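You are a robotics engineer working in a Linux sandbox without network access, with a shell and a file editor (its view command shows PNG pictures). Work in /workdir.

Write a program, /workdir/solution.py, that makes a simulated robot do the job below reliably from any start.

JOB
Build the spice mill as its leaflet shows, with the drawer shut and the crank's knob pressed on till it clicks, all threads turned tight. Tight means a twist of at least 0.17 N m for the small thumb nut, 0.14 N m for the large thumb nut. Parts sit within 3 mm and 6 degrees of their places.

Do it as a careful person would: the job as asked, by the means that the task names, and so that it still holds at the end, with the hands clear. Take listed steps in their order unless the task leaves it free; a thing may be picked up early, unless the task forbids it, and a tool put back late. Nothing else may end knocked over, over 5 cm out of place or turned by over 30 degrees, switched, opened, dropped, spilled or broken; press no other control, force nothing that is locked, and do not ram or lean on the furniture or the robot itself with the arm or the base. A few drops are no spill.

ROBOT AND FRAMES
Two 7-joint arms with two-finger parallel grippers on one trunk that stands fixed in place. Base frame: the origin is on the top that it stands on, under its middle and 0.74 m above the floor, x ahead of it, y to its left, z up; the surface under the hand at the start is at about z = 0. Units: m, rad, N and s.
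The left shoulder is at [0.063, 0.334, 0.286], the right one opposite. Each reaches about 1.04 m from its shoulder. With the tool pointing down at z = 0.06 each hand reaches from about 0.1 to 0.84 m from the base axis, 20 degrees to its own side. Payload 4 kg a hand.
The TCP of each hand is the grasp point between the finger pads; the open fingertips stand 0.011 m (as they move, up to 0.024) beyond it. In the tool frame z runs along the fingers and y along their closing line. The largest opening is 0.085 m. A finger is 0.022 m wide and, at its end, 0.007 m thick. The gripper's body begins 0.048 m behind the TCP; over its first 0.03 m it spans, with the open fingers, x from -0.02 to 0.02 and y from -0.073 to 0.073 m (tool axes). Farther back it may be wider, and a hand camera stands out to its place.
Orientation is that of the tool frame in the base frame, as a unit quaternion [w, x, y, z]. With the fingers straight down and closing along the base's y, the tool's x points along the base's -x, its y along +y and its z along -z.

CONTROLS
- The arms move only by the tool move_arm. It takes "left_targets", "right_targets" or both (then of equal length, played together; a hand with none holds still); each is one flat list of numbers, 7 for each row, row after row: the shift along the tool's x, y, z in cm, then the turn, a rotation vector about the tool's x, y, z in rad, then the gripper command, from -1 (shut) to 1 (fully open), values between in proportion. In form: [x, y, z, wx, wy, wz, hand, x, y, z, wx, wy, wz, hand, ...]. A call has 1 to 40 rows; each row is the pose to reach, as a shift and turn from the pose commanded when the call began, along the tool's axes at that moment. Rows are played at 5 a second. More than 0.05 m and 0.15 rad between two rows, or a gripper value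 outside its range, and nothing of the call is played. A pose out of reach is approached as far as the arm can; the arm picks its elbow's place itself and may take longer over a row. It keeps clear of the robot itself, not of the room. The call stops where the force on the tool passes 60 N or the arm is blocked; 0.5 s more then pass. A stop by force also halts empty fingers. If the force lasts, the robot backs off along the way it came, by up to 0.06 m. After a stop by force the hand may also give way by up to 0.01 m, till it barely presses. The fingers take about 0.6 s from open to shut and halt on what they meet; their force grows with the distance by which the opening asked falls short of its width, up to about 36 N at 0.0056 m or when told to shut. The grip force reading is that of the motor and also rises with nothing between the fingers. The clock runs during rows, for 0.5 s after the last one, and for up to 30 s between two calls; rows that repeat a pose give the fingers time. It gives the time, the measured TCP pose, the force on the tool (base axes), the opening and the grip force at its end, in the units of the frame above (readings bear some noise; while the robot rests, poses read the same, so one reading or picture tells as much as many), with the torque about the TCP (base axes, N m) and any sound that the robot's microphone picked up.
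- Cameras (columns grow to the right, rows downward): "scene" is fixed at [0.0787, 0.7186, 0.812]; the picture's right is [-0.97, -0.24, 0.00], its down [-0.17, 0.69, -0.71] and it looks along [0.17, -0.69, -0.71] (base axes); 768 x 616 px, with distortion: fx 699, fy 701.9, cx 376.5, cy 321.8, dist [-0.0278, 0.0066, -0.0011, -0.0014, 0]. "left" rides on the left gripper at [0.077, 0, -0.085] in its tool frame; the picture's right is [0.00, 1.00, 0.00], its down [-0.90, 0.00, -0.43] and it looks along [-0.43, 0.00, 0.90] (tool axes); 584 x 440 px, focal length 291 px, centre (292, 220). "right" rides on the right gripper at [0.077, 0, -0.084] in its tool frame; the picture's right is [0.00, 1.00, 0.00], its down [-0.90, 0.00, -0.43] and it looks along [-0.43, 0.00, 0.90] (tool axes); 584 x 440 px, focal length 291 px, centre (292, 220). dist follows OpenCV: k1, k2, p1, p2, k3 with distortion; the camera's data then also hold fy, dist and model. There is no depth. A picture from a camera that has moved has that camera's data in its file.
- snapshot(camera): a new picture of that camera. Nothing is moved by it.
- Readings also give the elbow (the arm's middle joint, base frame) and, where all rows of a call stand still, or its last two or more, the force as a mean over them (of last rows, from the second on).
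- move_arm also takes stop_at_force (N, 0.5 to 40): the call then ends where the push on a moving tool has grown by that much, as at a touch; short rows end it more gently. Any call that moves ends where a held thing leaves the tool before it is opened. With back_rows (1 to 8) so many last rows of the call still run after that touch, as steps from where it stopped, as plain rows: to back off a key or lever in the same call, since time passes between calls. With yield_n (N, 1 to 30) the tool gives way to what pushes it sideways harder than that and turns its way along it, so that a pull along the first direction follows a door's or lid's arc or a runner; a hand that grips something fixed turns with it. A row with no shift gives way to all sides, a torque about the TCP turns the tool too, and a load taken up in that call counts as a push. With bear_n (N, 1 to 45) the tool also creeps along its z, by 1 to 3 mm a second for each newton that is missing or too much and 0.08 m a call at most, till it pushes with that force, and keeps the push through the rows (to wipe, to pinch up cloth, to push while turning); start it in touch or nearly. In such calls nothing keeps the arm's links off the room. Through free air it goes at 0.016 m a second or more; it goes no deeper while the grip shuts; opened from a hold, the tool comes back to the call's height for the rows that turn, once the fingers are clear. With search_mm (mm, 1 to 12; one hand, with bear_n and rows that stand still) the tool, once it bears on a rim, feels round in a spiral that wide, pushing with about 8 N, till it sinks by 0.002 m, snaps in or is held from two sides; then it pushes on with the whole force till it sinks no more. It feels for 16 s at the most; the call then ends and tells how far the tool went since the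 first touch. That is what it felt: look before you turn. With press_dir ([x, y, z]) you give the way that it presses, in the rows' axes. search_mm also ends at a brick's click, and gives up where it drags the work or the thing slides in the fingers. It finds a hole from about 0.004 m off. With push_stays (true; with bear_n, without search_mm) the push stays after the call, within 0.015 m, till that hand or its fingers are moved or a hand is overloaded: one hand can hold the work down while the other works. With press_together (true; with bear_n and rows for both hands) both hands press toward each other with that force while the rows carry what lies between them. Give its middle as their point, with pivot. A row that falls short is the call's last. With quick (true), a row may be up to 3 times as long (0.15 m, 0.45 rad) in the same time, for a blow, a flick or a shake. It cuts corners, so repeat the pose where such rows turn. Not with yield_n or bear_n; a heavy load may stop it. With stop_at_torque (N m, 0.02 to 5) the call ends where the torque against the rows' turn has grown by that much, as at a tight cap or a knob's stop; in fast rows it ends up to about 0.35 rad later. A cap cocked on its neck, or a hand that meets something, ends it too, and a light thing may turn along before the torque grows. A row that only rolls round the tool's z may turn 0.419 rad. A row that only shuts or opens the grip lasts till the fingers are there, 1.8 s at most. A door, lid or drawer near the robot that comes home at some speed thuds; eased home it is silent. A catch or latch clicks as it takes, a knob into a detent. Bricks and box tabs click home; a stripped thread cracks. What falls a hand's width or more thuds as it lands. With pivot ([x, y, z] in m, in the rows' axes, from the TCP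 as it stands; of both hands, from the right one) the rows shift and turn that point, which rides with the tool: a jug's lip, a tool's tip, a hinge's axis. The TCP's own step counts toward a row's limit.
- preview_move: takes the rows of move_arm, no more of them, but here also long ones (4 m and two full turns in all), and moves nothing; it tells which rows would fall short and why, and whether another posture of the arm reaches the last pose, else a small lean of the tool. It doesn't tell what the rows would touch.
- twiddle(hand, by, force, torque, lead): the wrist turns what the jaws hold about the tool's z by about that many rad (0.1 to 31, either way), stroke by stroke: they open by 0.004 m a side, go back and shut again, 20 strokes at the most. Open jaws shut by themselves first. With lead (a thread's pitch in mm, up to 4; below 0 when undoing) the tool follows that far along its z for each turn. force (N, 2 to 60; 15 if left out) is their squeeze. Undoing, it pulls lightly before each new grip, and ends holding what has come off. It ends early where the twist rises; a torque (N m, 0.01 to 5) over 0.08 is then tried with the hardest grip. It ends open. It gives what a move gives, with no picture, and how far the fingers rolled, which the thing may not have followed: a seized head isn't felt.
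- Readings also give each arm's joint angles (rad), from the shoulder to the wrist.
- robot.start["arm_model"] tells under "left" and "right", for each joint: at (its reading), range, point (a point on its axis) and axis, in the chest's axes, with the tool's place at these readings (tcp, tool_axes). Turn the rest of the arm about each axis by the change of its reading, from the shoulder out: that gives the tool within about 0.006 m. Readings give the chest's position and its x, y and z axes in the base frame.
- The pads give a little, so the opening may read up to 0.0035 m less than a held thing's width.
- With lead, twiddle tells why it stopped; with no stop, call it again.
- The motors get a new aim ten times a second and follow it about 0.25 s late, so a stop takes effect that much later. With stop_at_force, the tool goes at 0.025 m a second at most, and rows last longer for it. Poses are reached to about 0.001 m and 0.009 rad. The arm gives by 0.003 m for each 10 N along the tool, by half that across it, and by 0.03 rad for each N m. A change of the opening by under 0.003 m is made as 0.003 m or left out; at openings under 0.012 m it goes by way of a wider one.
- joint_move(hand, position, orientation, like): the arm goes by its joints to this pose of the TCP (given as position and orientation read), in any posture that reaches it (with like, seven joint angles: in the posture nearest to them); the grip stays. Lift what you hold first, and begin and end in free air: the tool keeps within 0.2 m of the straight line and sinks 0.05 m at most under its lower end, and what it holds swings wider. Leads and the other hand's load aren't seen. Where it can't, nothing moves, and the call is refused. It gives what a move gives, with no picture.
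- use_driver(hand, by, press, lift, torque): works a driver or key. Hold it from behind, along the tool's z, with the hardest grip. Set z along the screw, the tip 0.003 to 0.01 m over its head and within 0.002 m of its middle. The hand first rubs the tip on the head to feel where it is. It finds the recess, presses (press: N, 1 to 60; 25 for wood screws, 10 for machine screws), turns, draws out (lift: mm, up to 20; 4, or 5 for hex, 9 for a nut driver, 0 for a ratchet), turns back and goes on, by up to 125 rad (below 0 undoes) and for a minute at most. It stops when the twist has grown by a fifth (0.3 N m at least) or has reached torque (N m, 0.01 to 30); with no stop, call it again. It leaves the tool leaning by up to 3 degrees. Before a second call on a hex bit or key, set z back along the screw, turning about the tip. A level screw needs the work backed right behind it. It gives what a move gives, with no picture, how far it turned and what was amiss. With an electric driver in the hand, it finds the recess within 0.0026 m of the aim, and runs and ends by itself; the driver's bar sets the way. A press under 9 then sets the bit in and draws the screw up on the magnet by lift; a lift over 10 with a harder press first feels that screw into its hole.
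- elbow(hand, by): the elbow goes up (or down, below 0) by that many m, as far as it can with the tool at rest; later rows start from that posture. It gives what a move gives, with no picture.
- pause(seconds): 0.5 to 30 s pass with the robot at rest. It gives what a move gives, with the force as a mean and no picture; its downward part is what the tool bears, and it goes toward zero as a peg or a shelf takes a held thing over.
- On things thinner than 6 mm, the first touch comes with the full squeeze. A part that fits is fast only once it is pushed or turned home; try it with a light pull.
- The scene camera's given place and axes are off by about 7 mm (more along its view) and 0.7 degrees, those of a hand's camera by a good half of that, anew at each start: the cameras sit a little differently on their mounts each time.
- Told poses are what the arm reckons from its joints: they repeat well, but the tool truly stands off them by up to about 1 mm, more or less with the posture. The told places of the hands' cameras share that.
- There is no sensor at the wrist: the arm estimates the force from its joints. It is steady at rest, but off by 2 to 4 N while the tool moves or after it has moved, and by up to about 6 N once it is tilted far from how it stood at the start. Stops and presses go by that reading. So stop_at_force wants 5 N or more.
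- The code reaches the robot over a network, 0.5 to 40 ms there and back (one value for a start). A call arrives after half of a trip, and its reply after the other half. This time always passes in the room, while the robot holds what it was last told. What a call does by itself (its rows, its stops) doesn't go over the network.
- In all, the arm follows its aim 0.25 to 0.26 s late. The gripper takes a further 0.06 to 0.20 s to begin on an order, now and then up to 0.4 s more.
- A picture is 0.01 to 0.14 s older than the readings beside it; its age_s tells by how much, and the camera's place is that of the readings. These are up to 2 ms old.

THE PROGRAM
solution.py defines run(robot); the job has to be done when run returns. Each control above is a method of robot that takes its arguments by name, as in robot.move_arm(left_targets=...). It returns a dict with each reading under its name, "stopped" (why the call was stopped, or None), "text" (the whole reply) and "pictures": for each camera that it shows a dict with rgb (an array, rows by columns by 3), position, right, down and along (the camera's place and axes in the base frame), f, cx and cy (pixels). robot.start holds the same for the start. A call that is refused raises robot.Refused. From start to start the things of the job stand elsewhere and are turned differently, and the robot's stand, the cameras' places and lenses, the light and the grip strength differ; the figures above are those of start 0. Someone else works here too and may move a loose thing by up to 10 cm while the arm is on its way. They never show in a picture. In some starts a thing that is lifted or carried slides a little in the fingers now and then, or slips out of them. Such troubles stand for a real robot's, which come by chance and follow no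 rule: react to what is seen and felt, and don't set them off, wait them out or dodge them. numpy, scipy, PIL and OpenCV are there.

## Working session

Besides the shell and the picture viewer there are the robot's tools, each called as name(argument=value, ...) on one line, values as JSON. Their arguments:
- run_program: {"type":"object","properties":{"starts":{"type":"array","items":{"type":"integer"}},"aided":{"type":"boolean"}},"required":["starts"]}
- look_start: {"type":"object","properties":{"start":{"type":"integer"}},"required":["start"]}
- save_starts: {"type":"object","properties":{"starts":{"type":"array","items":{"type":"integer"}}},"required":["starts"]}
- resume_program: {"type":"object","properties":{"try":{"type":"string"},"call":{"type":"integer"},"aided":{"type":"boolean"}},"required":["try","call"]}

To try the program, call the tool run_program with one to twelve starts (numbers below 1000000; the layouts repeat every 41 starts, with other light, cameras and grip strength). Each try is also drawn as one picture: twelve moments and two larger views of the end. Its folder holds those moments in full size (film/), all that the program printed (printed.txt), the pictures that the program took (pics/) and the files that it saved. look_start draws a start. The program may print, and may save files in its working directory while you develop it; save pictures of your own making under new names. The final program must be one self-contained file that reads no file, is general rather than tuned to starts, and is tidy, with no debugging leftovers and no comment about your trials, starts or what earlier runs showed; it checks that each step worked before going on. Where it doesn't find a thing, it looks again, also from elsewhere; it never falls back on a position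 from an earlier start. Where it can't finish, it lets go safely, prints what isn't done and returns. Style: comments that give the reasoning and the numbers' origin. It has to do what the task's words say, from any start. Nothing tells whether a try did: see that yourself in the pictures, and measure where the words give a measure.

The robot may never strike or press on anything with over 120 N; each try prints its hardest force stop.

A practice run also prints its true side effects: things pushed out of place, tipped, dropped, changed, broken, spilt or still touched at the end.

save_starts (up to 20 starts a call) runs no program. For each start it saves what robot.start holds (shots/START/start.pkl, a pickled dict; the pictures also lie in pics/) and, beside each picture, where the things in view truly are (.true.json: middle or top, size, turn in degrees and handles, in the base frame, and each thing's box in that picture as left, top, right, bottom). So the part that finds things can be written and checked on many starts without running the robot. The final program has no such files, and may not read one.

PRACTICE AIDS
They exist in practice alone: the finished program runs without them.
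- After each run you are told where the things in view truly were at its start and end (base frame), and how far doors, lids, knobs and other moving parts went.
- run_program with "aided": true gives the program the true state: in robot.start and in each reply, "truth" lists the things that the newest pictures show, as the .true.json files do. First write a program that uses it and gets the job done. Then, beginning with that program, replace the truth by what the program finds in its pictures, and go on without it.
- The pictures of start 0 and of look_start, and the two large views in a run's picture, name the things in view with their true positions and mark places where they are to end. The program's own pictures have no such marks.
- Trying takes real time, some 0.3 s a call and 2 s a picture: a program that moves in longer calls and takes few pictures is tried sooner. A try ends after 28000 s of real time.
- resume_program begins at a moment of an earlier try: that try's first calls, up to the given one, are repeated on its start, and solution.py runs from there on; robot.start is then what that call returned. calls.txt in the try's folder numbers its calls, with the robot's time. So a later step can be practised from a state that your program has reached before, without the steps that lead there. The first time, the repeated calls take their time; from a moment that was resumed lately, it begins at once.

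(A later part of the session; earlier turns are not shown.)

```bash
cd /workdir && cat src/40_scene.py; cat dev/hooks.py dev/x1.py build.py
```

```text
# ---------------------------------------------------------------- the scene

class Trouble(Exception):
    """Something that keeps the job from going on."""


class Part(Thing):
    """A part of the mill. It is LOOSE on some top, LOST from sight, HELD or MOUNTED."""

    LOOSE, LOST, HELD, MOUNTED = range(4)

    def __init__(self, kind, pose, state=LOOSE):
        super().__init__(kind, pose)
        self.kind, self.state = kind, state
        self.fell = False       # it may then lie on its side, or on the mill
        self.failed = []        # the tool's poses at grasps that went wrong
        self.not_at = []        # places where a closer look didn't bear it out


SEEN = 0.4      # a `match` from here on means that the thing is there; wrong ones stay near 0.3


class Scene:
    """What is known about the table: the mill, the room round it and the parts."""

    def __init__(self):
        self.camera = Camera()
        self.mill = self.leaflet = self.counter = None
        self.parts = [Part(kind, None, Part.LOST) for kind in KINDS for _ in range(kind.count)]
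        self.strays = []        # corners of things on the table that aren't the mill's

    def things(self, *but):
        present = [p for p in self.parts if p.state in (Part.LOOSE, Part.MOUNTED)]
        return [t for t in [self.mill, self.leaflet] + present if t and t not in but]

    def loose(self, *but):
        return [p for p in self.parts if p.state == Part.LOOSE and p not in but]

    def masks(self, views, *but):
        """In each picture, where no known thing is."""
        bodies = [body for thing in self.things(*but) for body in thing.bodies]
        return [view.without(bodies, 1) for view in views]

    def zone(self, left):
        """The table (x range, y range), up to `left` beyond the mill on that side."""
        return (0, self.wall), (self.counter + 0.015, self.mill.pose.p[1] + left)

    @property
    def wall(self):
        """The leaflet's top nearly touches the wall."""
        return self.leaflet.bodies[0][:, 0].max()

    def find_mill(self, view):
        """Look for the mill in one picture, before the camera is calibrated."""
        ahead = view.project(level_shifts(0.2, 0.01) + (0.3, -0.15, 0))
        ahead = ahead[look_up(view.open, ahead) > 0]
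        if len(ahead) < 200:
            return False
        self.camera.table = np.median(look_up(tint(view.smooth), ahead), axis=0)
        places = spots('walnut', DECK, 0.05, ((0.15, 0.6), (-0.8, 0.4)), [view], [view.open], most=3)
        starts = [[Pose(place, rot_z(yaw)) for yaw in spread(0.24, 0.04)] for place in places]
        fits = best_fits(MILL, starts, level_shifts(0.045, 0.003), [view], [view.open], [])
        if fits and fits[0][0] > SEEN:
            self.mill = Thing(MILL, fits[0][1])
        return self.mill is not None

    def calibrate(self, views):
        """Find how the camera truly sits, and the mill's exact place, from pictures all round.

        The mount is off by some 5 mm and half a degree. The pads, being near, give away its
        shift; with that known, the mill seen from opposite sides gives its tilt.
        """
        shifts = np.array(list(itertools.product(spread(8, 1), spread(8, 1), spread(16, 1)))) * MM
        scores = sum(scan(PAD_SIDES, view.tool, shifts @ view.told.R.T, [view],
                          [np.ones_like(view.open)]) for view in views[-4:])
        self.camera.fix[:3] -= shifts[scores.argmax()]
        for view in views:
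            view.refresh()
        starts = [[self.mill.pose.turned(yaw * UP) for yaw in spread(0.03, 0.01)]]
        fits = best_fits(MILL, starts, level_shifts(0.02, 0.001), views,
                         [view.open for view in views], [])
        if not fits:
            return False

        def eye(view, x):
            return view.told * Pose().nudged(self.camera.fix + x[:6])

        def mill(x):
            return fits[0][1].nudged([x[6], x[7], 0, 0, 0, x[8]])

        def pad_sight(view):
            return view, PAD_SIDES, [], np.r_[0:6, 9:12], lambda x: (
                eye(view, x), view.tool * Pose(x[9:12]))

        def mill_sight(view, k):    # with a small shift of its own, for the arm's reckoning
            return view, MILL, [], np.r_[0:9, k:k + 3], lambda x: (
                eye(view, x).shifted(x[k:k + 3]), mill(x))

        sights = [pad_sight(view) for view in views[-4:]]
        sights += [mill_sight(view, 12 + 3 * i) for i, view in enumerate(views)]
        doubt = np.r_[[2 * MM] * 3, [0.007] * 3, 3 * MM, 3 * MM, 0.02, [0.1 * MM] * 3,
                      [0.3 * MM] * 3 * len(views)]
        x = adjust(sights, doubt, (6, 5, 4, 4, 3, 3, 2, 2, 1.5, 1.5))
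        self.mill.pose, self.camera.fix, self.camera.slack = mill(x), self.camera.fix + x[:6], 2
        for view in views:
            view.refresh()
        return match(MILL, self.mill.pose, views, [])[0] > SEEN

    def find_room(self, views):
        """Find the leaflet behind the mill and the counter to its right."""
        mill, masks = self.mill.pose, self.masks(views)
        starts = [[mill * Pose((0.18, y, 0), rot_z(yaw)) for yaw in spread(0.24, 0.015)]
                  for y in spread(0.14, 0.14)]
        leaflets = best_fits(LEAFLET, starts, level_shifts(0.072, 0.004), views, masks, [self.mill])
        starts = [[mill * Pose((0, -0.42, 0), rot_z(yaw)) for yaw in spread(0.24, 0.015)]]
        across = spread(0.2, 0.002)[:, None] * mill.R[:, 1]
        counters = best_fits(COUNTER_EDGE, starts, across, views, masks, [self.mill])
        if not (leaflets and counters and min(leaflets[0][0], counters[0][0]) > 0.25):
            return False
        self.leaflet = Thing(LEAFLET, leaflets[0][1])
        self.counter = counters[0][1](COUNTER_EDGE.points)[:, 1].max()
        return True

    def search(self, part, views, zone, floor=0.0):
        """The best place for a part in these pictures, on a top at `floor`: (quality, pose)."""
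        kind, fits = part.kind, []
        others = self.things(part)
        masks = self.masks(views, part, *([self.mill] if floor else []))
        for tilt in kind.tilts if part.fell else kind.tilts[:1]:
            rest = kind.resting(tilt).raised(floor)
            main = rest(kind.solids[0].points)
            size = min(np.ptp(main[:, 0]), np.ptp(main[:, 1])) / 2
            # Yaws are tried so closely that the outline's ends move by 6 mm from one to the next.
            turns = kind.turns if abs(np.sin(tilt)) < 0.5 else 1
            steps = int(np.ceil(2 * PI * norm(rest(kind.points)[:, :2]).max() / 0.006))
            yaws = headings(steps // turns) / turns if turns else [0]
            offset = main.mean(0) * (1, 1, 0)
            places = spots(kind.solids[0].finish, np.percentile(main[:, 2], 70), size, zone, views,
                           masks, most=30 if len(yaws) > 10 else 120)
            starts = [[Pose(place - rot_z(yaw) @ offset, rot_z(yaw)) * rest for yaw in yaws]
                      for place in places]
            fits += best_fits(kind, starts, level_shifts(SPOT, 0.0025), views, masks, others, most=8)
        fits = [(quality, pose) for quality, pose in fits
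                if not any(overlap(Thing(kind, pose), other) for other in others if other is not self.leaflet)
                and not any(norm(pose(kind.middle) - place) < 8 * MM for place in part.not_at)]
        return max(fits, key=lambda found: found[0], default=(0, None))

    def refit(self, part, views):
        """The part's exact pose, if it is within a few millimetres of its last: (quality, pose)."""
        fits = best_fits(part.kind, [[part.pose]], level_shifts(8 * MM, MM), views, self.masks(views, part),
                         self.things(part), reaches=(4, 3, 2, 1.5))
        return fits[0] if fits else (0, None)

    def along_seat(self, part, seat, views, shape=None):
        """The best place for a part on the way to its seat, on the rod or stud: (quality, pose)."""
        kind, way, home = shape or part.kind, seat.way(self), seat.pose(self)
        shifts = -way * np.arange(-2 * MM, seat.catches.max() + 2 * MM, MM)[:, None]
        others = self.things(part)
        masks = [view.open for view in views]
        poses = [home.turned(yaw * UP) for yaw in spread(2 * seat.play, 0.025)]
        scores = np.array([scan(kind, pose, shifts, views, masks) for pose in poses])
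        free = freedoms([3 * MM * way] + [0.5 * MM * axis for axis in np.eye(3)], [0.04 * UP])
        fits = []
        for j in {scores.max(0).argmax(), 2}:      # the likeliest place, and the seat itself
            pose = fit(kind, poses[scores[:, j].argmax()].shifted(shifts[j]), views, others, free, (3, 2, 1.5))
            quality, shown = match(kind, pose, views, others)
            fits.append((quality * min(1, shown / 0.3), pose))
        return max(fits, key=lambda found: found[0])

    def locate(self, part, seat, views, zone):
        """Look for a part in these pictures; says whether it was found."""
        found = [self.search(part, views, zone)]
        if part.fell:
            mounted = [p for p in self.parts if p.state == Part.MOUNTED]
            floors = [DECK] + [p.pose(p.kind.solids[i].points)[:, 2].max()
                               for p in mounted for kind, i in ((HOPPER, 1), (LID, 0)) if p.kind is kind]
            x, y, _ = self.mill.pose.p
            found += [self.search(part, views, ((x - 0.045, x + 0.045), (y - 0.095, y + 0.095)), floor)
                      for floor in floors]
            found += [self.along_seat(part, seat, views)] if seat and seat.kind is part.kind else []
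        quality, pose = max(found, key=lambda found: found[0])
        if quality > SEEN:
            part.pose, part.state = pose, Part.LOOSE
        return quality > SEEN

    def review(self, view, *but):
        """Strike off loose parts whose place is in plain sight and empty: they have been moved."""
        for part in self.loose(*but):
            if view.faces(part.middle, 0) and norm(part.middle - view.eye.p) < 0.5:
                outline = view.outline(part.kind, part.pose, self.things(part))
                if outline.share > 0.9 and look_up(view.colours['table'], outline.pixels).mean() > 0.8:
                    part.state = Part.LOST

    def find_strays(self, views):
        """Mark where no picture shows bare table although no known thing is there."""
        step, margin = 4 * MM, 10
        cells = np.stack(np.meshgrid(*(np.arange(*ends, step) for ends in self.zone(0.6)), [0]), -1)[:, :, 0]
        shown, bare = np.zeros((2, *cells.shape[:2]), bool)
        for view, mask in zip(views, self.masks(views)):
            pixels = view.project(cells)
            here = look_up(cv2.erode(mask, disc(margin)), pixels) > 0
            shown, bare = shown | here, bare | (look_up(view.colours['table'], pixels) > 0.5)
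        covered = cv2.morphologyEx((shown & ~bare).astype('u1'), cv2.MORPH_OPEN, disc(2))
        count, labels = cv2.connectedComponents(covered)
        self.strays = [cells[labels == i] + 35 * MM * UP for i in range(1, count)]


def overlap(a, b):
    """Whether two things would take up the same room, by more than 1.5 mm."""
    for one, other in ((a, b), (b, a)):
        probes = np.vstack([body.mean(0) + share * (body - body.mean(0))
                            for body in one.bodies for share in (0, 0.5, 0.9)])
        probes = other.pose.inverse()(probes)
        for solid in other.shape.solids:
            if (probes @ solid.planes[:, :3].T + solid.planes[:, 3]).max(1).min() < -1.5 * MM:
                return True
    return False


# ================================================================ DEV HOOKS (not part of the final program)
import pickle as _pk, time as _tm, traceback as _tb, base64 as _b64, zlib as _zl
np.set_printoptions(suppress=True, linewidth=250, precision=3)
_LOG = open('log.txt', 'w')
_N = {'call': 0, 'pic': 0, 'job': None}
def _log(*a):
    print(*a, file=_LOG, flush=True)
def _mm(v): return np.round(np.asarray(v) * 1e3, 1).tolist()
def _ps(P): return 'None' if P is None else f'{_mm(P.p)} yaw {P.yaw:.3f} up {np.round(P.R[:, 2], 3).tolist()}'
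def _tool(P): return f'{_mm(P.p)} yaw {P.yaw:.3f} lean {lean_of(P):.3f}'
def _plain(P): return None if P is None else (P.p.tolist(), P.R.tolist())
def _unplain(d): return None if d is None else Pose(d[0], np.array(d[1]))
def _state(J):
    S = J.scene
    return dict(camera={k: (v.tolist() if hasattr(v, 'tolist') else v) for k, v in S.camera.__dict__.items()},
                mill=S.mill and _plain(S.mill.pose), leaflet=S.leaflet and _plain(S.leaflet.pose), counter=S.counter and float(S.counter),
                parts=[dict(pose=_plain(p.pose), state=p.state, fell=p.fell) for p in S.parts],
                strays=[s.tolist() for s in S.strays], seated={SEATS.index(s): S.parts.index(p) for s, p in J.seated.items()},
                finished=[SEATS.index(s) for s in J.finished], held=_plain(J.held), call=_N['call'], opening=J.arm.opening,
                part=J.move and S.parts.index(J.move.part))
def _restore(J, d):
    S = J.scene
    S.camera.__dict__.update({k: np.array(v) if isinstance(v, list) else v for k, v in d['camera'].items()})
    S.mill = d['mill'] and Thing(MILL, _unplain(d['mill'])); S.leaflet = d['leaflet'] and Thing(LEAFLET, _unplain(d['leaflet'])); S.counter = d['counter']
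    for p, e in zip(S.parts, d['parts']): p.pose, p.state, p.fell = _unplain(e['pose']), e['state'], e['fell']
    S.strays = [np.array(s) for s in d['strays']]
    J.seated = {SEATS[i]: S.parts[j] for i, j in d['seated'].items()}; J.finished = [SEATS[i] for i in d['finished']]
    if hasattr(J, 'arm'): J.arm.opening = d['opening']
    _N['call'] = d['call']

_call = Arm.call
def _logged_call(self, control, **a):
    if control == 'twiddle' and DEV.get('no_twiddle'):
        _log('   (twiddle skipped)'); return 'torque asked for'
    want = None
    if control == 'move_arm':
        r = np.reshape(a['right_targets'], (-1, 7)); want = self.aim * Pose(r[-1, :3] / 100, rot(r[-1, 3:6]))
    before = self.reply
    try:
        return _call(self, control, **a)
    finally:
        R = self.reply
        if R is before:
            _log('   REFUSED', control, {k: v for k, v in a.items() if k != 'right_targets'})
        else:
            _N['call'] += 1
            opts = {k: (np.round(v, 2).tolist() if k != 'hand' else v) for k, v in a.items() if k not in ('right_targets', 'position', 'orientation', 'camera')}
            err = f' n{len(r)} err {_mm(self.pose.p - want.p)} {self.pose.angle_to(want):.3f}' if want else ''
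            txt = (R['stopped'] or '')[:150] if R['stopped'] else ''
            txt = 'TOUCH ' + txt[:18] if 'as much as was asked' in txt else txt
            if 'search_mm' in a or control == 'twiddle' or 'bear_n' in a: txt += ' || ' + ' '.join(l for l in R['text'].split('\n') if not l.startswith(('left_', 'right_', 'chest', 'clock')))[:400]
            _log(f"  {_N['call']} t{R['clock']:.1f} {control} {opts or ''} {_tool(self.pose)}{err} F{np.round(R['right_contact_force'], 1).tolist()} g{R['right_finger_gap'] * 1e3:.1f} q{np.round(R['right_joint angles'], 1).tolist()}", R.get('heard') or '', txt)
Arm.call = _logged_call
def _picture(self):
    R = self.robot.snapshot(camera='right'); _N['call'] += 1
    pic = dict(R['pictures']['right']); pic['rgb'] = cv2.imencode('.png', pic['rgb'])[1].tobytes()
    _pk.dump(dict(pic=pic, gap=self.gap, state=_state(_N['job']), truth=R.get('truth')), open(f"p{_N['call']:03d}.pkl", 'wb'))
    _log(f"  {_N['call']} PIC")
    return R['pictures']['right']
Arm.picture = _picture

def _wrap(cls, name, before=None, after=None):
    f = getattr(cls, name)
    def g(self, *a, **k):
        if before: _log(before(self, *a, **k))
        t = _tm.process_time(); r = f(self, *a, **k); t = _tm.process_time() - t
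        if after: _log(after(self, r, *a, **k), f'({t:.1f}s)' if t > 3 else '')
        return r
    setattr(cls, name, g)
def _loc(S, P): return 'None' if P is None else _ps(S.mill.pose.inverse() * P)
_wrap(Scene, 'find_mill', after=lambda s, r, v: f'find_mill {r} {s.mill and _ps(s.mill.pose)}')
_wrap(Scene, 'calibrate', after=lambda s, r, v: f'calibrate {r} {_ps(s.mill.pose)} fix {_mm(s.camera.fix)}')
_wrap(Scene, 'find_room', after=lambda s, r, v: f'find_room {r} {s.leaflet and _ps(s.leaflet.pose)} {s.counter}')
_wrap(Scene, 'search', after=lambda s, r, p, v, z, floor=0: f'search {p.kind.name} floor {floor:.3f} q {r[0]:.2f} {_ps(r[1])}')
_wrap(Scene, 'refit', after=lambda s, r, p, v: f'refit {p.kind.name} q {r[0]:.2f} moved {r[1] and _mm(r[1].p - p.pose.p)} {r[1] and round(r[1].angle_to(p.pose), 3)}')
_wrap(Scene, 'along_seat', after=lambda s, r, p, seat, *v: f'along_seat {p.kind.name} q {r[0]:.2f} off {_mm(r[1].p - seat.pose(s).p)} yaw {wrap(r[1].yaw - seat.pose(s).yaw, 2 * PI / (p.kind.turns or 1e9)):.3f}')
_wrap(Job, 'carry_out', before=lambda j, m: f'MOVE {m.part.kind.name} {"seat" if m.seat else "ASIDE"} cost {m.cost:.2f} hold {m.grasp.hold.width * 1e3:.1f} from {_tool(m.grasp.tool)} to {_tool(m.tool)}')
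_wrap(Job, 'note', before=lambda j, m: f'MISHAP {type(m).__name__}: {str(m)[:200]}')
_wrap(Job, 'hunt', before=lambda j, p, *a: f'HUNT {p.kind.name} {_ps(p.pose)}')
_wrap(Job, 'take_aim', after=lambda j, r, *a: f'take_aim shift {_mm(r)} slid {_mm(j.arm.pose.R @ (j.held.p - j.move.grasp.held.p))} turn {np.round(j.arm.pose.R @ rot_vector(j.held.R @ j.move.grasp.held.R.T), 3).tolist()}')
_wrap(Job, 'let_go', before=lambda j: f'let_go {j.held and _loc(j.scene, j.arm.pose * j.held)}')

_persist = Job.persist
def _logged_persist(self, step, seat):
    if seat in self.finished or step.__name__ == 'place' and seat in self.seated: return
    if SEATS.index(seat) >= DEV.get('stop', 99): raise Trouble('dev stop')
    if step.__name__ == 'place' or isinstance(seat, (DrawerSeat, KnobSeat)):
        _log(f"==== {SEATS.index(seat)} {step.__name__} {seat.kind.name} call {_N['call']} t {self.arm.reply['clock']:.0f}")
        _pk.dump(_state(self), open(f"c{_N['call']:03d}.pkl", 'wb'))
    return _persist(self, step, seat)
Job.persist = _logged_persist
_init = Job.__init__
def _logged_init(self, robot):
    _init(self, robot); _N['job'] = self
    if DEV.get('resume'):
        _restore(self, _pk.loads(_zl.decompress(_b64.b64decode(DEV['resume'])))); self.look_round = lambda: None
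Job.__init__ = _logged_init
_run = run
def run(robot):
    try:
        _run(robot)
    except Exception:
        _log(_tb.format_exc()); print('CRASH', _tb.format_exc()[-300:])
    J = _N['job']; text = open('log.txt').read()
    _log('END', J.arm.reply['clock']); print('t', round(J.arm.reply['clock']), 'mishaps', text.count('MISHAP'), 'hunts', text.count('HUNT'), 'aside', text.count('ASIDE'))

def run(robot):
    J = Job(robot); arm = J.arm; arm.opening = 0; S = J.scene
    base = tool_pose((.3950, -.3078, .1923), 1.568)
    def stir(r, tilt, force, twist=0, turns=2):
        a0 = tool_pose(arm.pose.p, base.yaw); arm.aim = arm.pose
        poses = [a0.turned(np.cross(heading(t), UP) * tilt + twist * np.sin(t / 2) * UP).shifted(r * heading(t)) for t in np.arange(1, 8 * turns + 1) * PI / 4] + [a0]
        arm.follow(poses, bear_n=force)
    stir(0.001, 0.012, 7); _log('stirred', _mm(arm.pose.p))
    for dx, dy, tx, ty in [(0, 0, 0, 0), (1, 0, 0, 0), (-1, 0, 0, 0), (0, 1, 0, 0), (0, -1, 0, 0), (0, 0, .015, 0), (0, 0, -.015, 0), (0, 0, 0, .015), (0, 0, 0, -.015)]:
        t = base.shifted(vec(dx, dy, 0) * MM).turned((tx, ty, 0))
        arm.move([base.raised(.03)]); arm.aim = arm.pose
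        arm.follow([t.raised(.03)] * 2)
        arm.follow([t.raised(h * MM) for h in np.arange(29, -1.5, -1)], stop_at_force=7)
        _log('TRY', dx, dy, tx, ty, _mm(arm.pose.p - base.p))
        if arm.pose.p[2] - base.p[2] > 2.5 * MM:
            stir(0.001, 0.012, 7); _log('stirred', _mm(arm.pose.p - base.p))
"""build.py [final] [key=value ...] ; resume=runs/xxx/cNNN.pkl"""
import sys,glob,base64,zlib
src=''.join(open(f).read() for f in sorted(glob.glob('/workdir/src/*.py')))
if 'final' not in sys.argv:
    dev={}
    for a in sys.argv[1:]:
        k,v=a.split('=');dev[k]=base64.b64encode(zlib.compress(open(v,'rb').read())).decode() if k=='resume' else v if k=='extra' else eval(v)
    src+=f'\nDEV = {dev!r}\n'+open('/workdir/dev/hooks.py').read()
    if 'extra' in dev: src+=open(dev['extra']).read()
compile(src,'solution.py','exec');open('/workdir/solution.py','w').write(src)
```

```bash
cd /workdir && cat src/50_plan.py
```

```text
# ---------------------------------------------------------------- reach
# The right arm does all the work. Its link lengths are those of robot.start['arm_model'].

SHOULDER = vec(0.06, -0.33, 0.286)
UPPER_ARM, FOREARM, HAND = 0.421, 0.314, 0.31


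def posture(tool, shoulder=SHOULDER):
    """The joint angles that reach a pose with the elbow up; None if one is near its end.

    The wrist also has to stay off the shoulder's axis, and may be nearly straight only while it
    isn't twisted: else joints would whirl. Swung past 1.47 rad, the arm would near the mast.
    """
    reach = tool.p - HAND * tool.R[:, 2] - shoulder
    out, span = np.hypot(*reach[:2]), norm(reach)
    swing = np.arctan2(reach[1], reach[0])
    if not (0.252 < span < 0.72 and out > 0.14 and (swing < 1.47 or out < 0.24)):
        return None
    bend = np.arccos((span ** 2 - UPPER_ARM ** 2 - FOREARM ** 2) / (2 * UPPER_ARM * FOREARM))
    lift = np.arctan2(out, reach[2]) - np.arctan2(FOREARM * np.sin(bend),
                                                  UPPER_ARM + FOREARM * np.cos(bend))
    wrist = (rot_z(swing) @ rot_y(lift + bend)).T @ tool.R
    twist, tip = -np.arctan2(wrist[1, 2], wrist[0, 2]), np.arccos(np.clip(wrist[2, 2], -1, 1))
    roll = np.arctan2(wrist[2, 1], wrist[2, 0])
    if abs(twist) < np.clip(6 * tip, 0.3, 2.2) and 0.03 < tip < 1.95 and abs(roll) < 2.92:
        return vec(swing, lift, 0, bend, twist, tip, roll)
    return None


def reachable(poses):
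    return all(posture(tool) is not None for tool in poses)


def glide(a, b, step=0.04, long_way=False):
    """Poses from a to b, a row apart; a level closing line stays level."""
    angles = angles_of(a)
    turn = wrap(angles_of(b) - angles)
    turn[0] -= long_way * np.copysign(2 * PI, turn[0])
    n = int(max(norm(b.p - a.p) / step, norm(turn) / 0.13) - 0.01) + 1
    return [tool_pose(a.p + s * (b.p - a.p), *(angles + s * turn)) for s in np.arange(1, n + 1) / n]


def upright(tool):
    return tool_pose(tool.p, tool.yaw)


def hub(scene, tool, hang=0.0):
    """The nearest pose over the table's open middle, where the hand may turn and cross.

    It is clear of the arms' columns, the leaflet and the counter, and so high that a load which
    hangs `hang` under the TCP passes 4 cm over the finished mill.
    """
    x = np.clip(tool.p[0], 0.28, 0.45)
    side = np.sqrt(0.56 ** 2 - (x - SHOULDER[0]) ** 2)
    y = np.clip(tool.p[1], max(scene.counter + 0.12, SHOULDER[1] - side), SHOULDER[1] + side)
    # A leaning hand has its wrist farther out, and may have to come nearer to the shoulder.
    hubs = [Pose((x, SHOULDER[1] + share * (y - SHOULDER[1]), max(0.29, 0.25 + hang)), tool.R)
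            for share in (1, 0.85, 0.7, 0.5)]
    return next((pose for pose in hubs if reachable([pose])), hubs[0])


def ways_up(scene, tool, hang=0.0):
    """Ways to the hub, best first: straight up as far as the arm's reach allows, then over.

    Each begins at the top of its rise. A step aside there leads round a column.
    """
    top = hub(scene, tool, hang)
    for aside, height in itertools.product((0, -0.05, 0.05), (0.2, 0.14, 0.09, 0.05, 0.02)):
        risen = tool.at_height(min(tool.p[2] + height, top.p[2]))
        via = risen.shifted((0, aside, 0))
        path = [risen] + bool(aside) * glide(risen, via) + glide(via, top)
        if reachable(glide(tool, risen) + path):
            yield path


# ---------------------------------------------------------------- room to move

NEAR = 12 * MM      # what is farther off than this doesn't count


class Obstacle:
    """A convex body with all that lies under it: a hand clear of that can also come from above."""

    def __init__(self, points, owner=None):
        shadow = np.vstack([points, points * (1, 1, 0) - UP])
        self.planes, self.owner = Solid(shadow).planes, owner
        self.low, self.high = shadow.min(0) - NEAR, shadow.max(0) + NEAR

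    def clearance(self, points):
        points = points[points[:, 2] < self.high[2]]
        points = points[((points > self.low) & (points < self.high)).all(1)]
        return (points @ self.planes[:, :3].T + self.planes[:, 3]).max(1).min(initial=NEAR)


def furniture(scene):
    """The robot's own columns and camera mast, the wall, the counter and what stands on it."""
    wall, counter = scene.wall / MM, scene.counter / MM
    return [circle(50, 700, 60, -330), circle(60, 900, 60, 330), circle(55, 110), circle(30, 900),
            box((wall, 2000), (-2000, 2000), [900]), box((-500, 2000), (-2000, counter), [172]),
            box((-500, 2000), (-2000, counter - 60), [420])]


class Grasp:
    """A pose at which the jaws close on a part, and how the part then sits in the hand."""

    def __init__(self, hold, at, floor, yaw, lean, aside, part_pose):
        # A leaning pad dips one corner. That corner goes to `floor`, and the point `aside` from
        # the tip's middle toward it goes over `at`, so that a low part is still well covered.
        tool = tool_pose((0, 0, 0), yaw, lean)
        anchor = tool(vec(-np.sign(lean) * aside, 0, fingertip(hold.width)))
        height = floor + (PAD_HALF - aside) * abs(np.sin(lean))
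        self.hold, self.tool = hold, tool.shifted(vec(at[0], at[1], height) - anchor)
        self.held = self.tool.inverse() * part_pose


LEANS = (0, 0.25, -0.25, 0.45, -0.45, 0.65, -0.65, 0.8, -0.8)


def grasps(kind, pose):
    """All ways to take a part that rests at `pose`."""
    bottom, axis = pose(kind.points)[:, 2].min(), pose.R[:, 2]
    if axis[2] > 0.9:
        return [Grasp(hold, pose(hold.at), bottom + hold.floor, yaw, lean,
                      min(6, 14 * abs(lean)) * MM, pose)
                for hold in kind.holds for lean in LEANS
                for yaw in (headings(24) if hold.sides is None else pose.yaw + hold.sides)]
    lying, found = axis[2] > -0.9, []
    yaws = np.arctan2(axis[1], axis[0]) + headings(2) if lying else headings(24)
    for reading in [pose] + kind.reversible * [pose * Pose(kind.height * UP, rot_y(PI))]:
        at = reading(kind.waist.at)
        floor = max(bottom + kind.waist.floor, at[2] - PAD_HALF)
        found += [Grasp(kind.waist, at, floor, yaw, lean, min(11 if lying else 6, 14 * abs(lean)) * MM,
                        reading) for yaw in yaws for lean in LEANS + (0.92, -0.92)]
    # In a tight spot, a lying part is taken at any angle; the jaws turn it straight as they close.
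    at = pose(kind.middle)
    for yaw in yaws[0] + headings(12) if lying else ():
        width = np.ptp(pose(kind.points) @ heading(yaw + PI / 2)) / MM
        hold = Hold(width, 0, spare=4, rough=True)
        found += [Grasp(hold, at, max(bottom + 1.5 * MM, at[2] - under), yaw, lean, min(6, 14 * abs(lean)) * MM, pose)
                  for lean in LEANS for under in (PAD_HALF, 4 * MM) if width < 70]
    return found


class Move:
    """A plan to take a part by `grasp` to the pose `goal`, on a seat or on the table."""

    def __init__(self, part, grasp, goal, seat, cost, blockers):
        self.part, self.grasp, self.goal, self.seat = part, grasp, goal, seat
        self.cost, self.blockers = cost, blockers
        self.way_in = self.way_over = None

    @property
    def tool(self):
        return self.goal * self.grasp.held.inverse()


class Planner:
    """Weighs the ways to move one part among all the other things."""

    BLOCKED = 10    # the cost of a loose part that would have to be put aside first

    def __init__(self, scene, part=None):
        self.scene, self.part, self.known, self.ways = scene, part, {}, {}
        self.obstacles = [Obstacle(body, thing) for thing in scene.things(part) for body in thing.bodies]
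        self.obstacles += [Obstacle(body) for body in furniture(scene)]
        self.obstacles += [Obstacle(stray, 'stray') for stray in scene.strays]
        self.lows, self.highs = np.array([(o.low, o.high) for o in self.obstacles]).transpose(1, 0, 2)
        self.mill = [scene.mill] + [p for p in scene.parts if p.state == Part.MOUNTED]
        self.loose = scene.loose(part)

    def near(self, points):
        """(owner, clearance) of each obstacle near these points."""
        close = ((self.lows < points.max(0)) & (self.highs > points.min(0))).all(1)
        return [(o.owner, o.clearance(points)) for o in itertools.compress(self.obstacles, close)]

    def judge(self, spares):
        """(cost, loose parts in the way) from (owner, room to spare) pairs."""
        blockers = {owner for owner, spare in spares if spare < 0 and owner in self.loose}
        if any(spare < 0 and owner not in blockers and owner != 'stray' for owner, spare in spares):
            return np.inf, set()
        tightness = max((np.clip(1 - spare / (8 * MM), 0, 2) for _, spare in spares), default=0)
        return tightness + self.BLOCKED * len(blockers), blockers

    def hand_cost(self, tool, gap):
        """What it costs to have the hand here: (cost, loose parts in the way)."""
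        key = (gap, *(tool.p / MM).round(), *tool.R.round(2).flat)
            self.known[key] = np.inf, set()
            joints, hand = posture(tool), gripper(gap)
            body = tool(hand.body)
            if joints is not None and body[:, 2].min() > 8 * MM:
                # The fingers have to work close to the mill, whose place is known best.
                spares = [(owner, room - 2 * MM * (owner not in self.mill))
                          for owner, room in self.near(tool(hand.fingers))]
                spares += [(owner, room - 3 * MM) for owner, room in self.near(body)]
                cost, blockers = self.judge(spares)
                strain = 2 * max(abs(joints[6]) - 2.6, 0) + 2 * max(0.5 - joints[5], 0)
                self.known[key] = cost + strain + 0.5 * tilt_of(tool), blockers

    def load_cost(self, pose):
        """What it costs to have the part here, leaving out the mill on which it is to go."""
        return self.judge([(owner, room - 2 * MM) for owner, room in self.near(pose(self.part.kind.filling))
                           if owner not in self.mill])

    def clear(self, tools, points):
        """Whether points that ride with the tool pass everything by 6 mm along a path."""
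        return all(room > 6 * MM or owner == 'stray'
                   for tool in tools for owner, room in self.near(tool(points)))

    def way_up(self, tool, points, hang=0.0):
        """The best of the `ways_up` on which these points are clear, or None."""
        return next((path for path in ways_up(self.scene, tool, hang) if self.clear(path[1:], points)), None)

    def way_in(self, tool, gap):
        """The poses from an upright hand at the hub down to over `tool`, or None."""
        path = self.way_up(tool, gripper(gap).points)
        turn = path and glide(path[-1], upright(path[-1]))
        return (path + turn)[::-1] if path and reachable(turn) else None

    def route(self, move):
        """Fill in the move's paths; says whether there are any."""
        grasp, load = move.grasp, move.grasp.held(self.part.kind.filling)
        points = np.vstack([gripper(grasp.hold.width).points, load])
        hang = max(-(load @ tool.R[2]).min() for tool in (grasp.tool, move.tool))
        if grasp not in self.ways:
            self.ways[grasp] = self.way_in(grasp.tool, grasp.hold.opening)
        move.way_in = self.ways[grasp]
        out = move.way_in and self.way_up(grasp.tool, points, hang)
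        back = out and self.way_up(move.tool, points, hang)
        for long_way in (False, True) if back else ():
            across = glide(out[-1], back[-1], long_way=long_way)
            if reachable(across) and self.clear(across, points):
                move.way_over = out + across + back[-2::-1]
                return True
        return False

    def moves(self, goals, seat=None, pose=None):
        """The moves to one of the (pose, cost) pairs in `goals` that can be made, best first."""
        part, found = self.part, []
        stages = seat.stages if seat else lambda goal: [goal]
        loads = [self.load_cost(stages(goal)[0]) for goal, _ in goals]
        for grasp in grasps(part.kind, pose or part.pose):
            hold, tool_at = grasp.hold, grasp.held.inverse()
            first = self.hand_cost(grasp.tool, hold.opening)
            if first[0] == np.inf:
                continue
            # A grasp that went wrong is the last to be tried again.
            shunned = 3 * sum(grasp.tool.angle_to(tool) < 0.5 for tool in part.failed)
            for (goal, extra), load in zip(goals, loads):
                tool = goal * tool_at
                if abs(tool.R[2, 1]) > 0.02 or abs(lean_of(tool)) > 1:
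                    continue
                if not seat:        # a part that was stood up may have to drop the last bit
                    drop = max(0.0, 1.4 * MM - tool(gripper(hold.width).fingers)[:, 2].min())
                    goal, extra = goal.raised(drop), extra + (drop / (8 * MM) if drop < 15 * MM else np.inf)
                elif not seat.allows(grasp, tool):
                    continue
                costs = [first, load] + [self.hand_cost(at * tool_at, hold.opening) for at in stages(goal)]
                cost = sum(c for c, _ in costs) + extra + hold.cost + shunned + 0.1 * abs(wrap(tool.yaw - grasp.tool.yaw))
                if cost < np.inf:
                    found.append(Move(part, grasp, goal, seat, cost, set().union(*(b for _, b in costs))))
        return filter(self.route, sorted(found, key=lambda move: move.cost)[:300])

    def to_seat(self, seat, pose=None):
        return next(self.moves([(goal, 0) for goal in seat.goals(self.scene)], seat, pose), None)

    def free_places(self, shun):
        """The roomiest places on the table within easy reach, away from the points `shun`."""
        scene = self.scene
        places = level_shifts(0.36, 0.02) + scene.mill.pose.p
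        out = norm((places - SHOULDER)[:, :2])
        places = places[(np.abs(places[:, 0] - 0.36) < 0.16) & (out > 0.3) & (out < 0.6)
                        & (places[:, 1] > scene.counter + 0.1)]
        room = np.min([(places @ o.planes[:, :3].T + o.planes[:, 3]).max(1) for o in self.obstacles], axis=0)
        room = np.minimum(room, norm((places[:, None] - np.array(shun))[..., :2]).min(1) - 0.06)
        found = []
        while len(found) < 3:
            found.append(places[room.argmax()])
            room[norm(places - found[-1]) < 0.08] = -1
        return found

    def to_table(self, seat, shun):
        """The best move to a free place; best of all one from where the part can go on its seat."""
        kind = self.part.kind
        goals = [(Pose(place, rot_z(yaw)) * kind.resting(tilt), 0.2 * rank + abs(tilt - kind.tilts[0]))
                 for rank, place in enumerate(self.free_places(shun))
                 for tilt in kind.tilts for yaw in headings(12) + self.part.pose.yaw]
        tried = []
        for move in self.moves(goals):
            goal = move.goal
            axis = 0 if kind.turns else 2       # only this axis tells two poses apart
            if not any(norm(goal.p - m.goal.p) < 0.02 and goal.R[:, axis] @ m.goal.R[:, axis] > 0.8 for m in tried):
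                tried.append(move)
                onward = self.to_seat(seat, goal) if seat else move
                if onward and onward.blockers <= move.blockers or len(tried) == 12:
                    return move
        return tried[0] if tried else None
```

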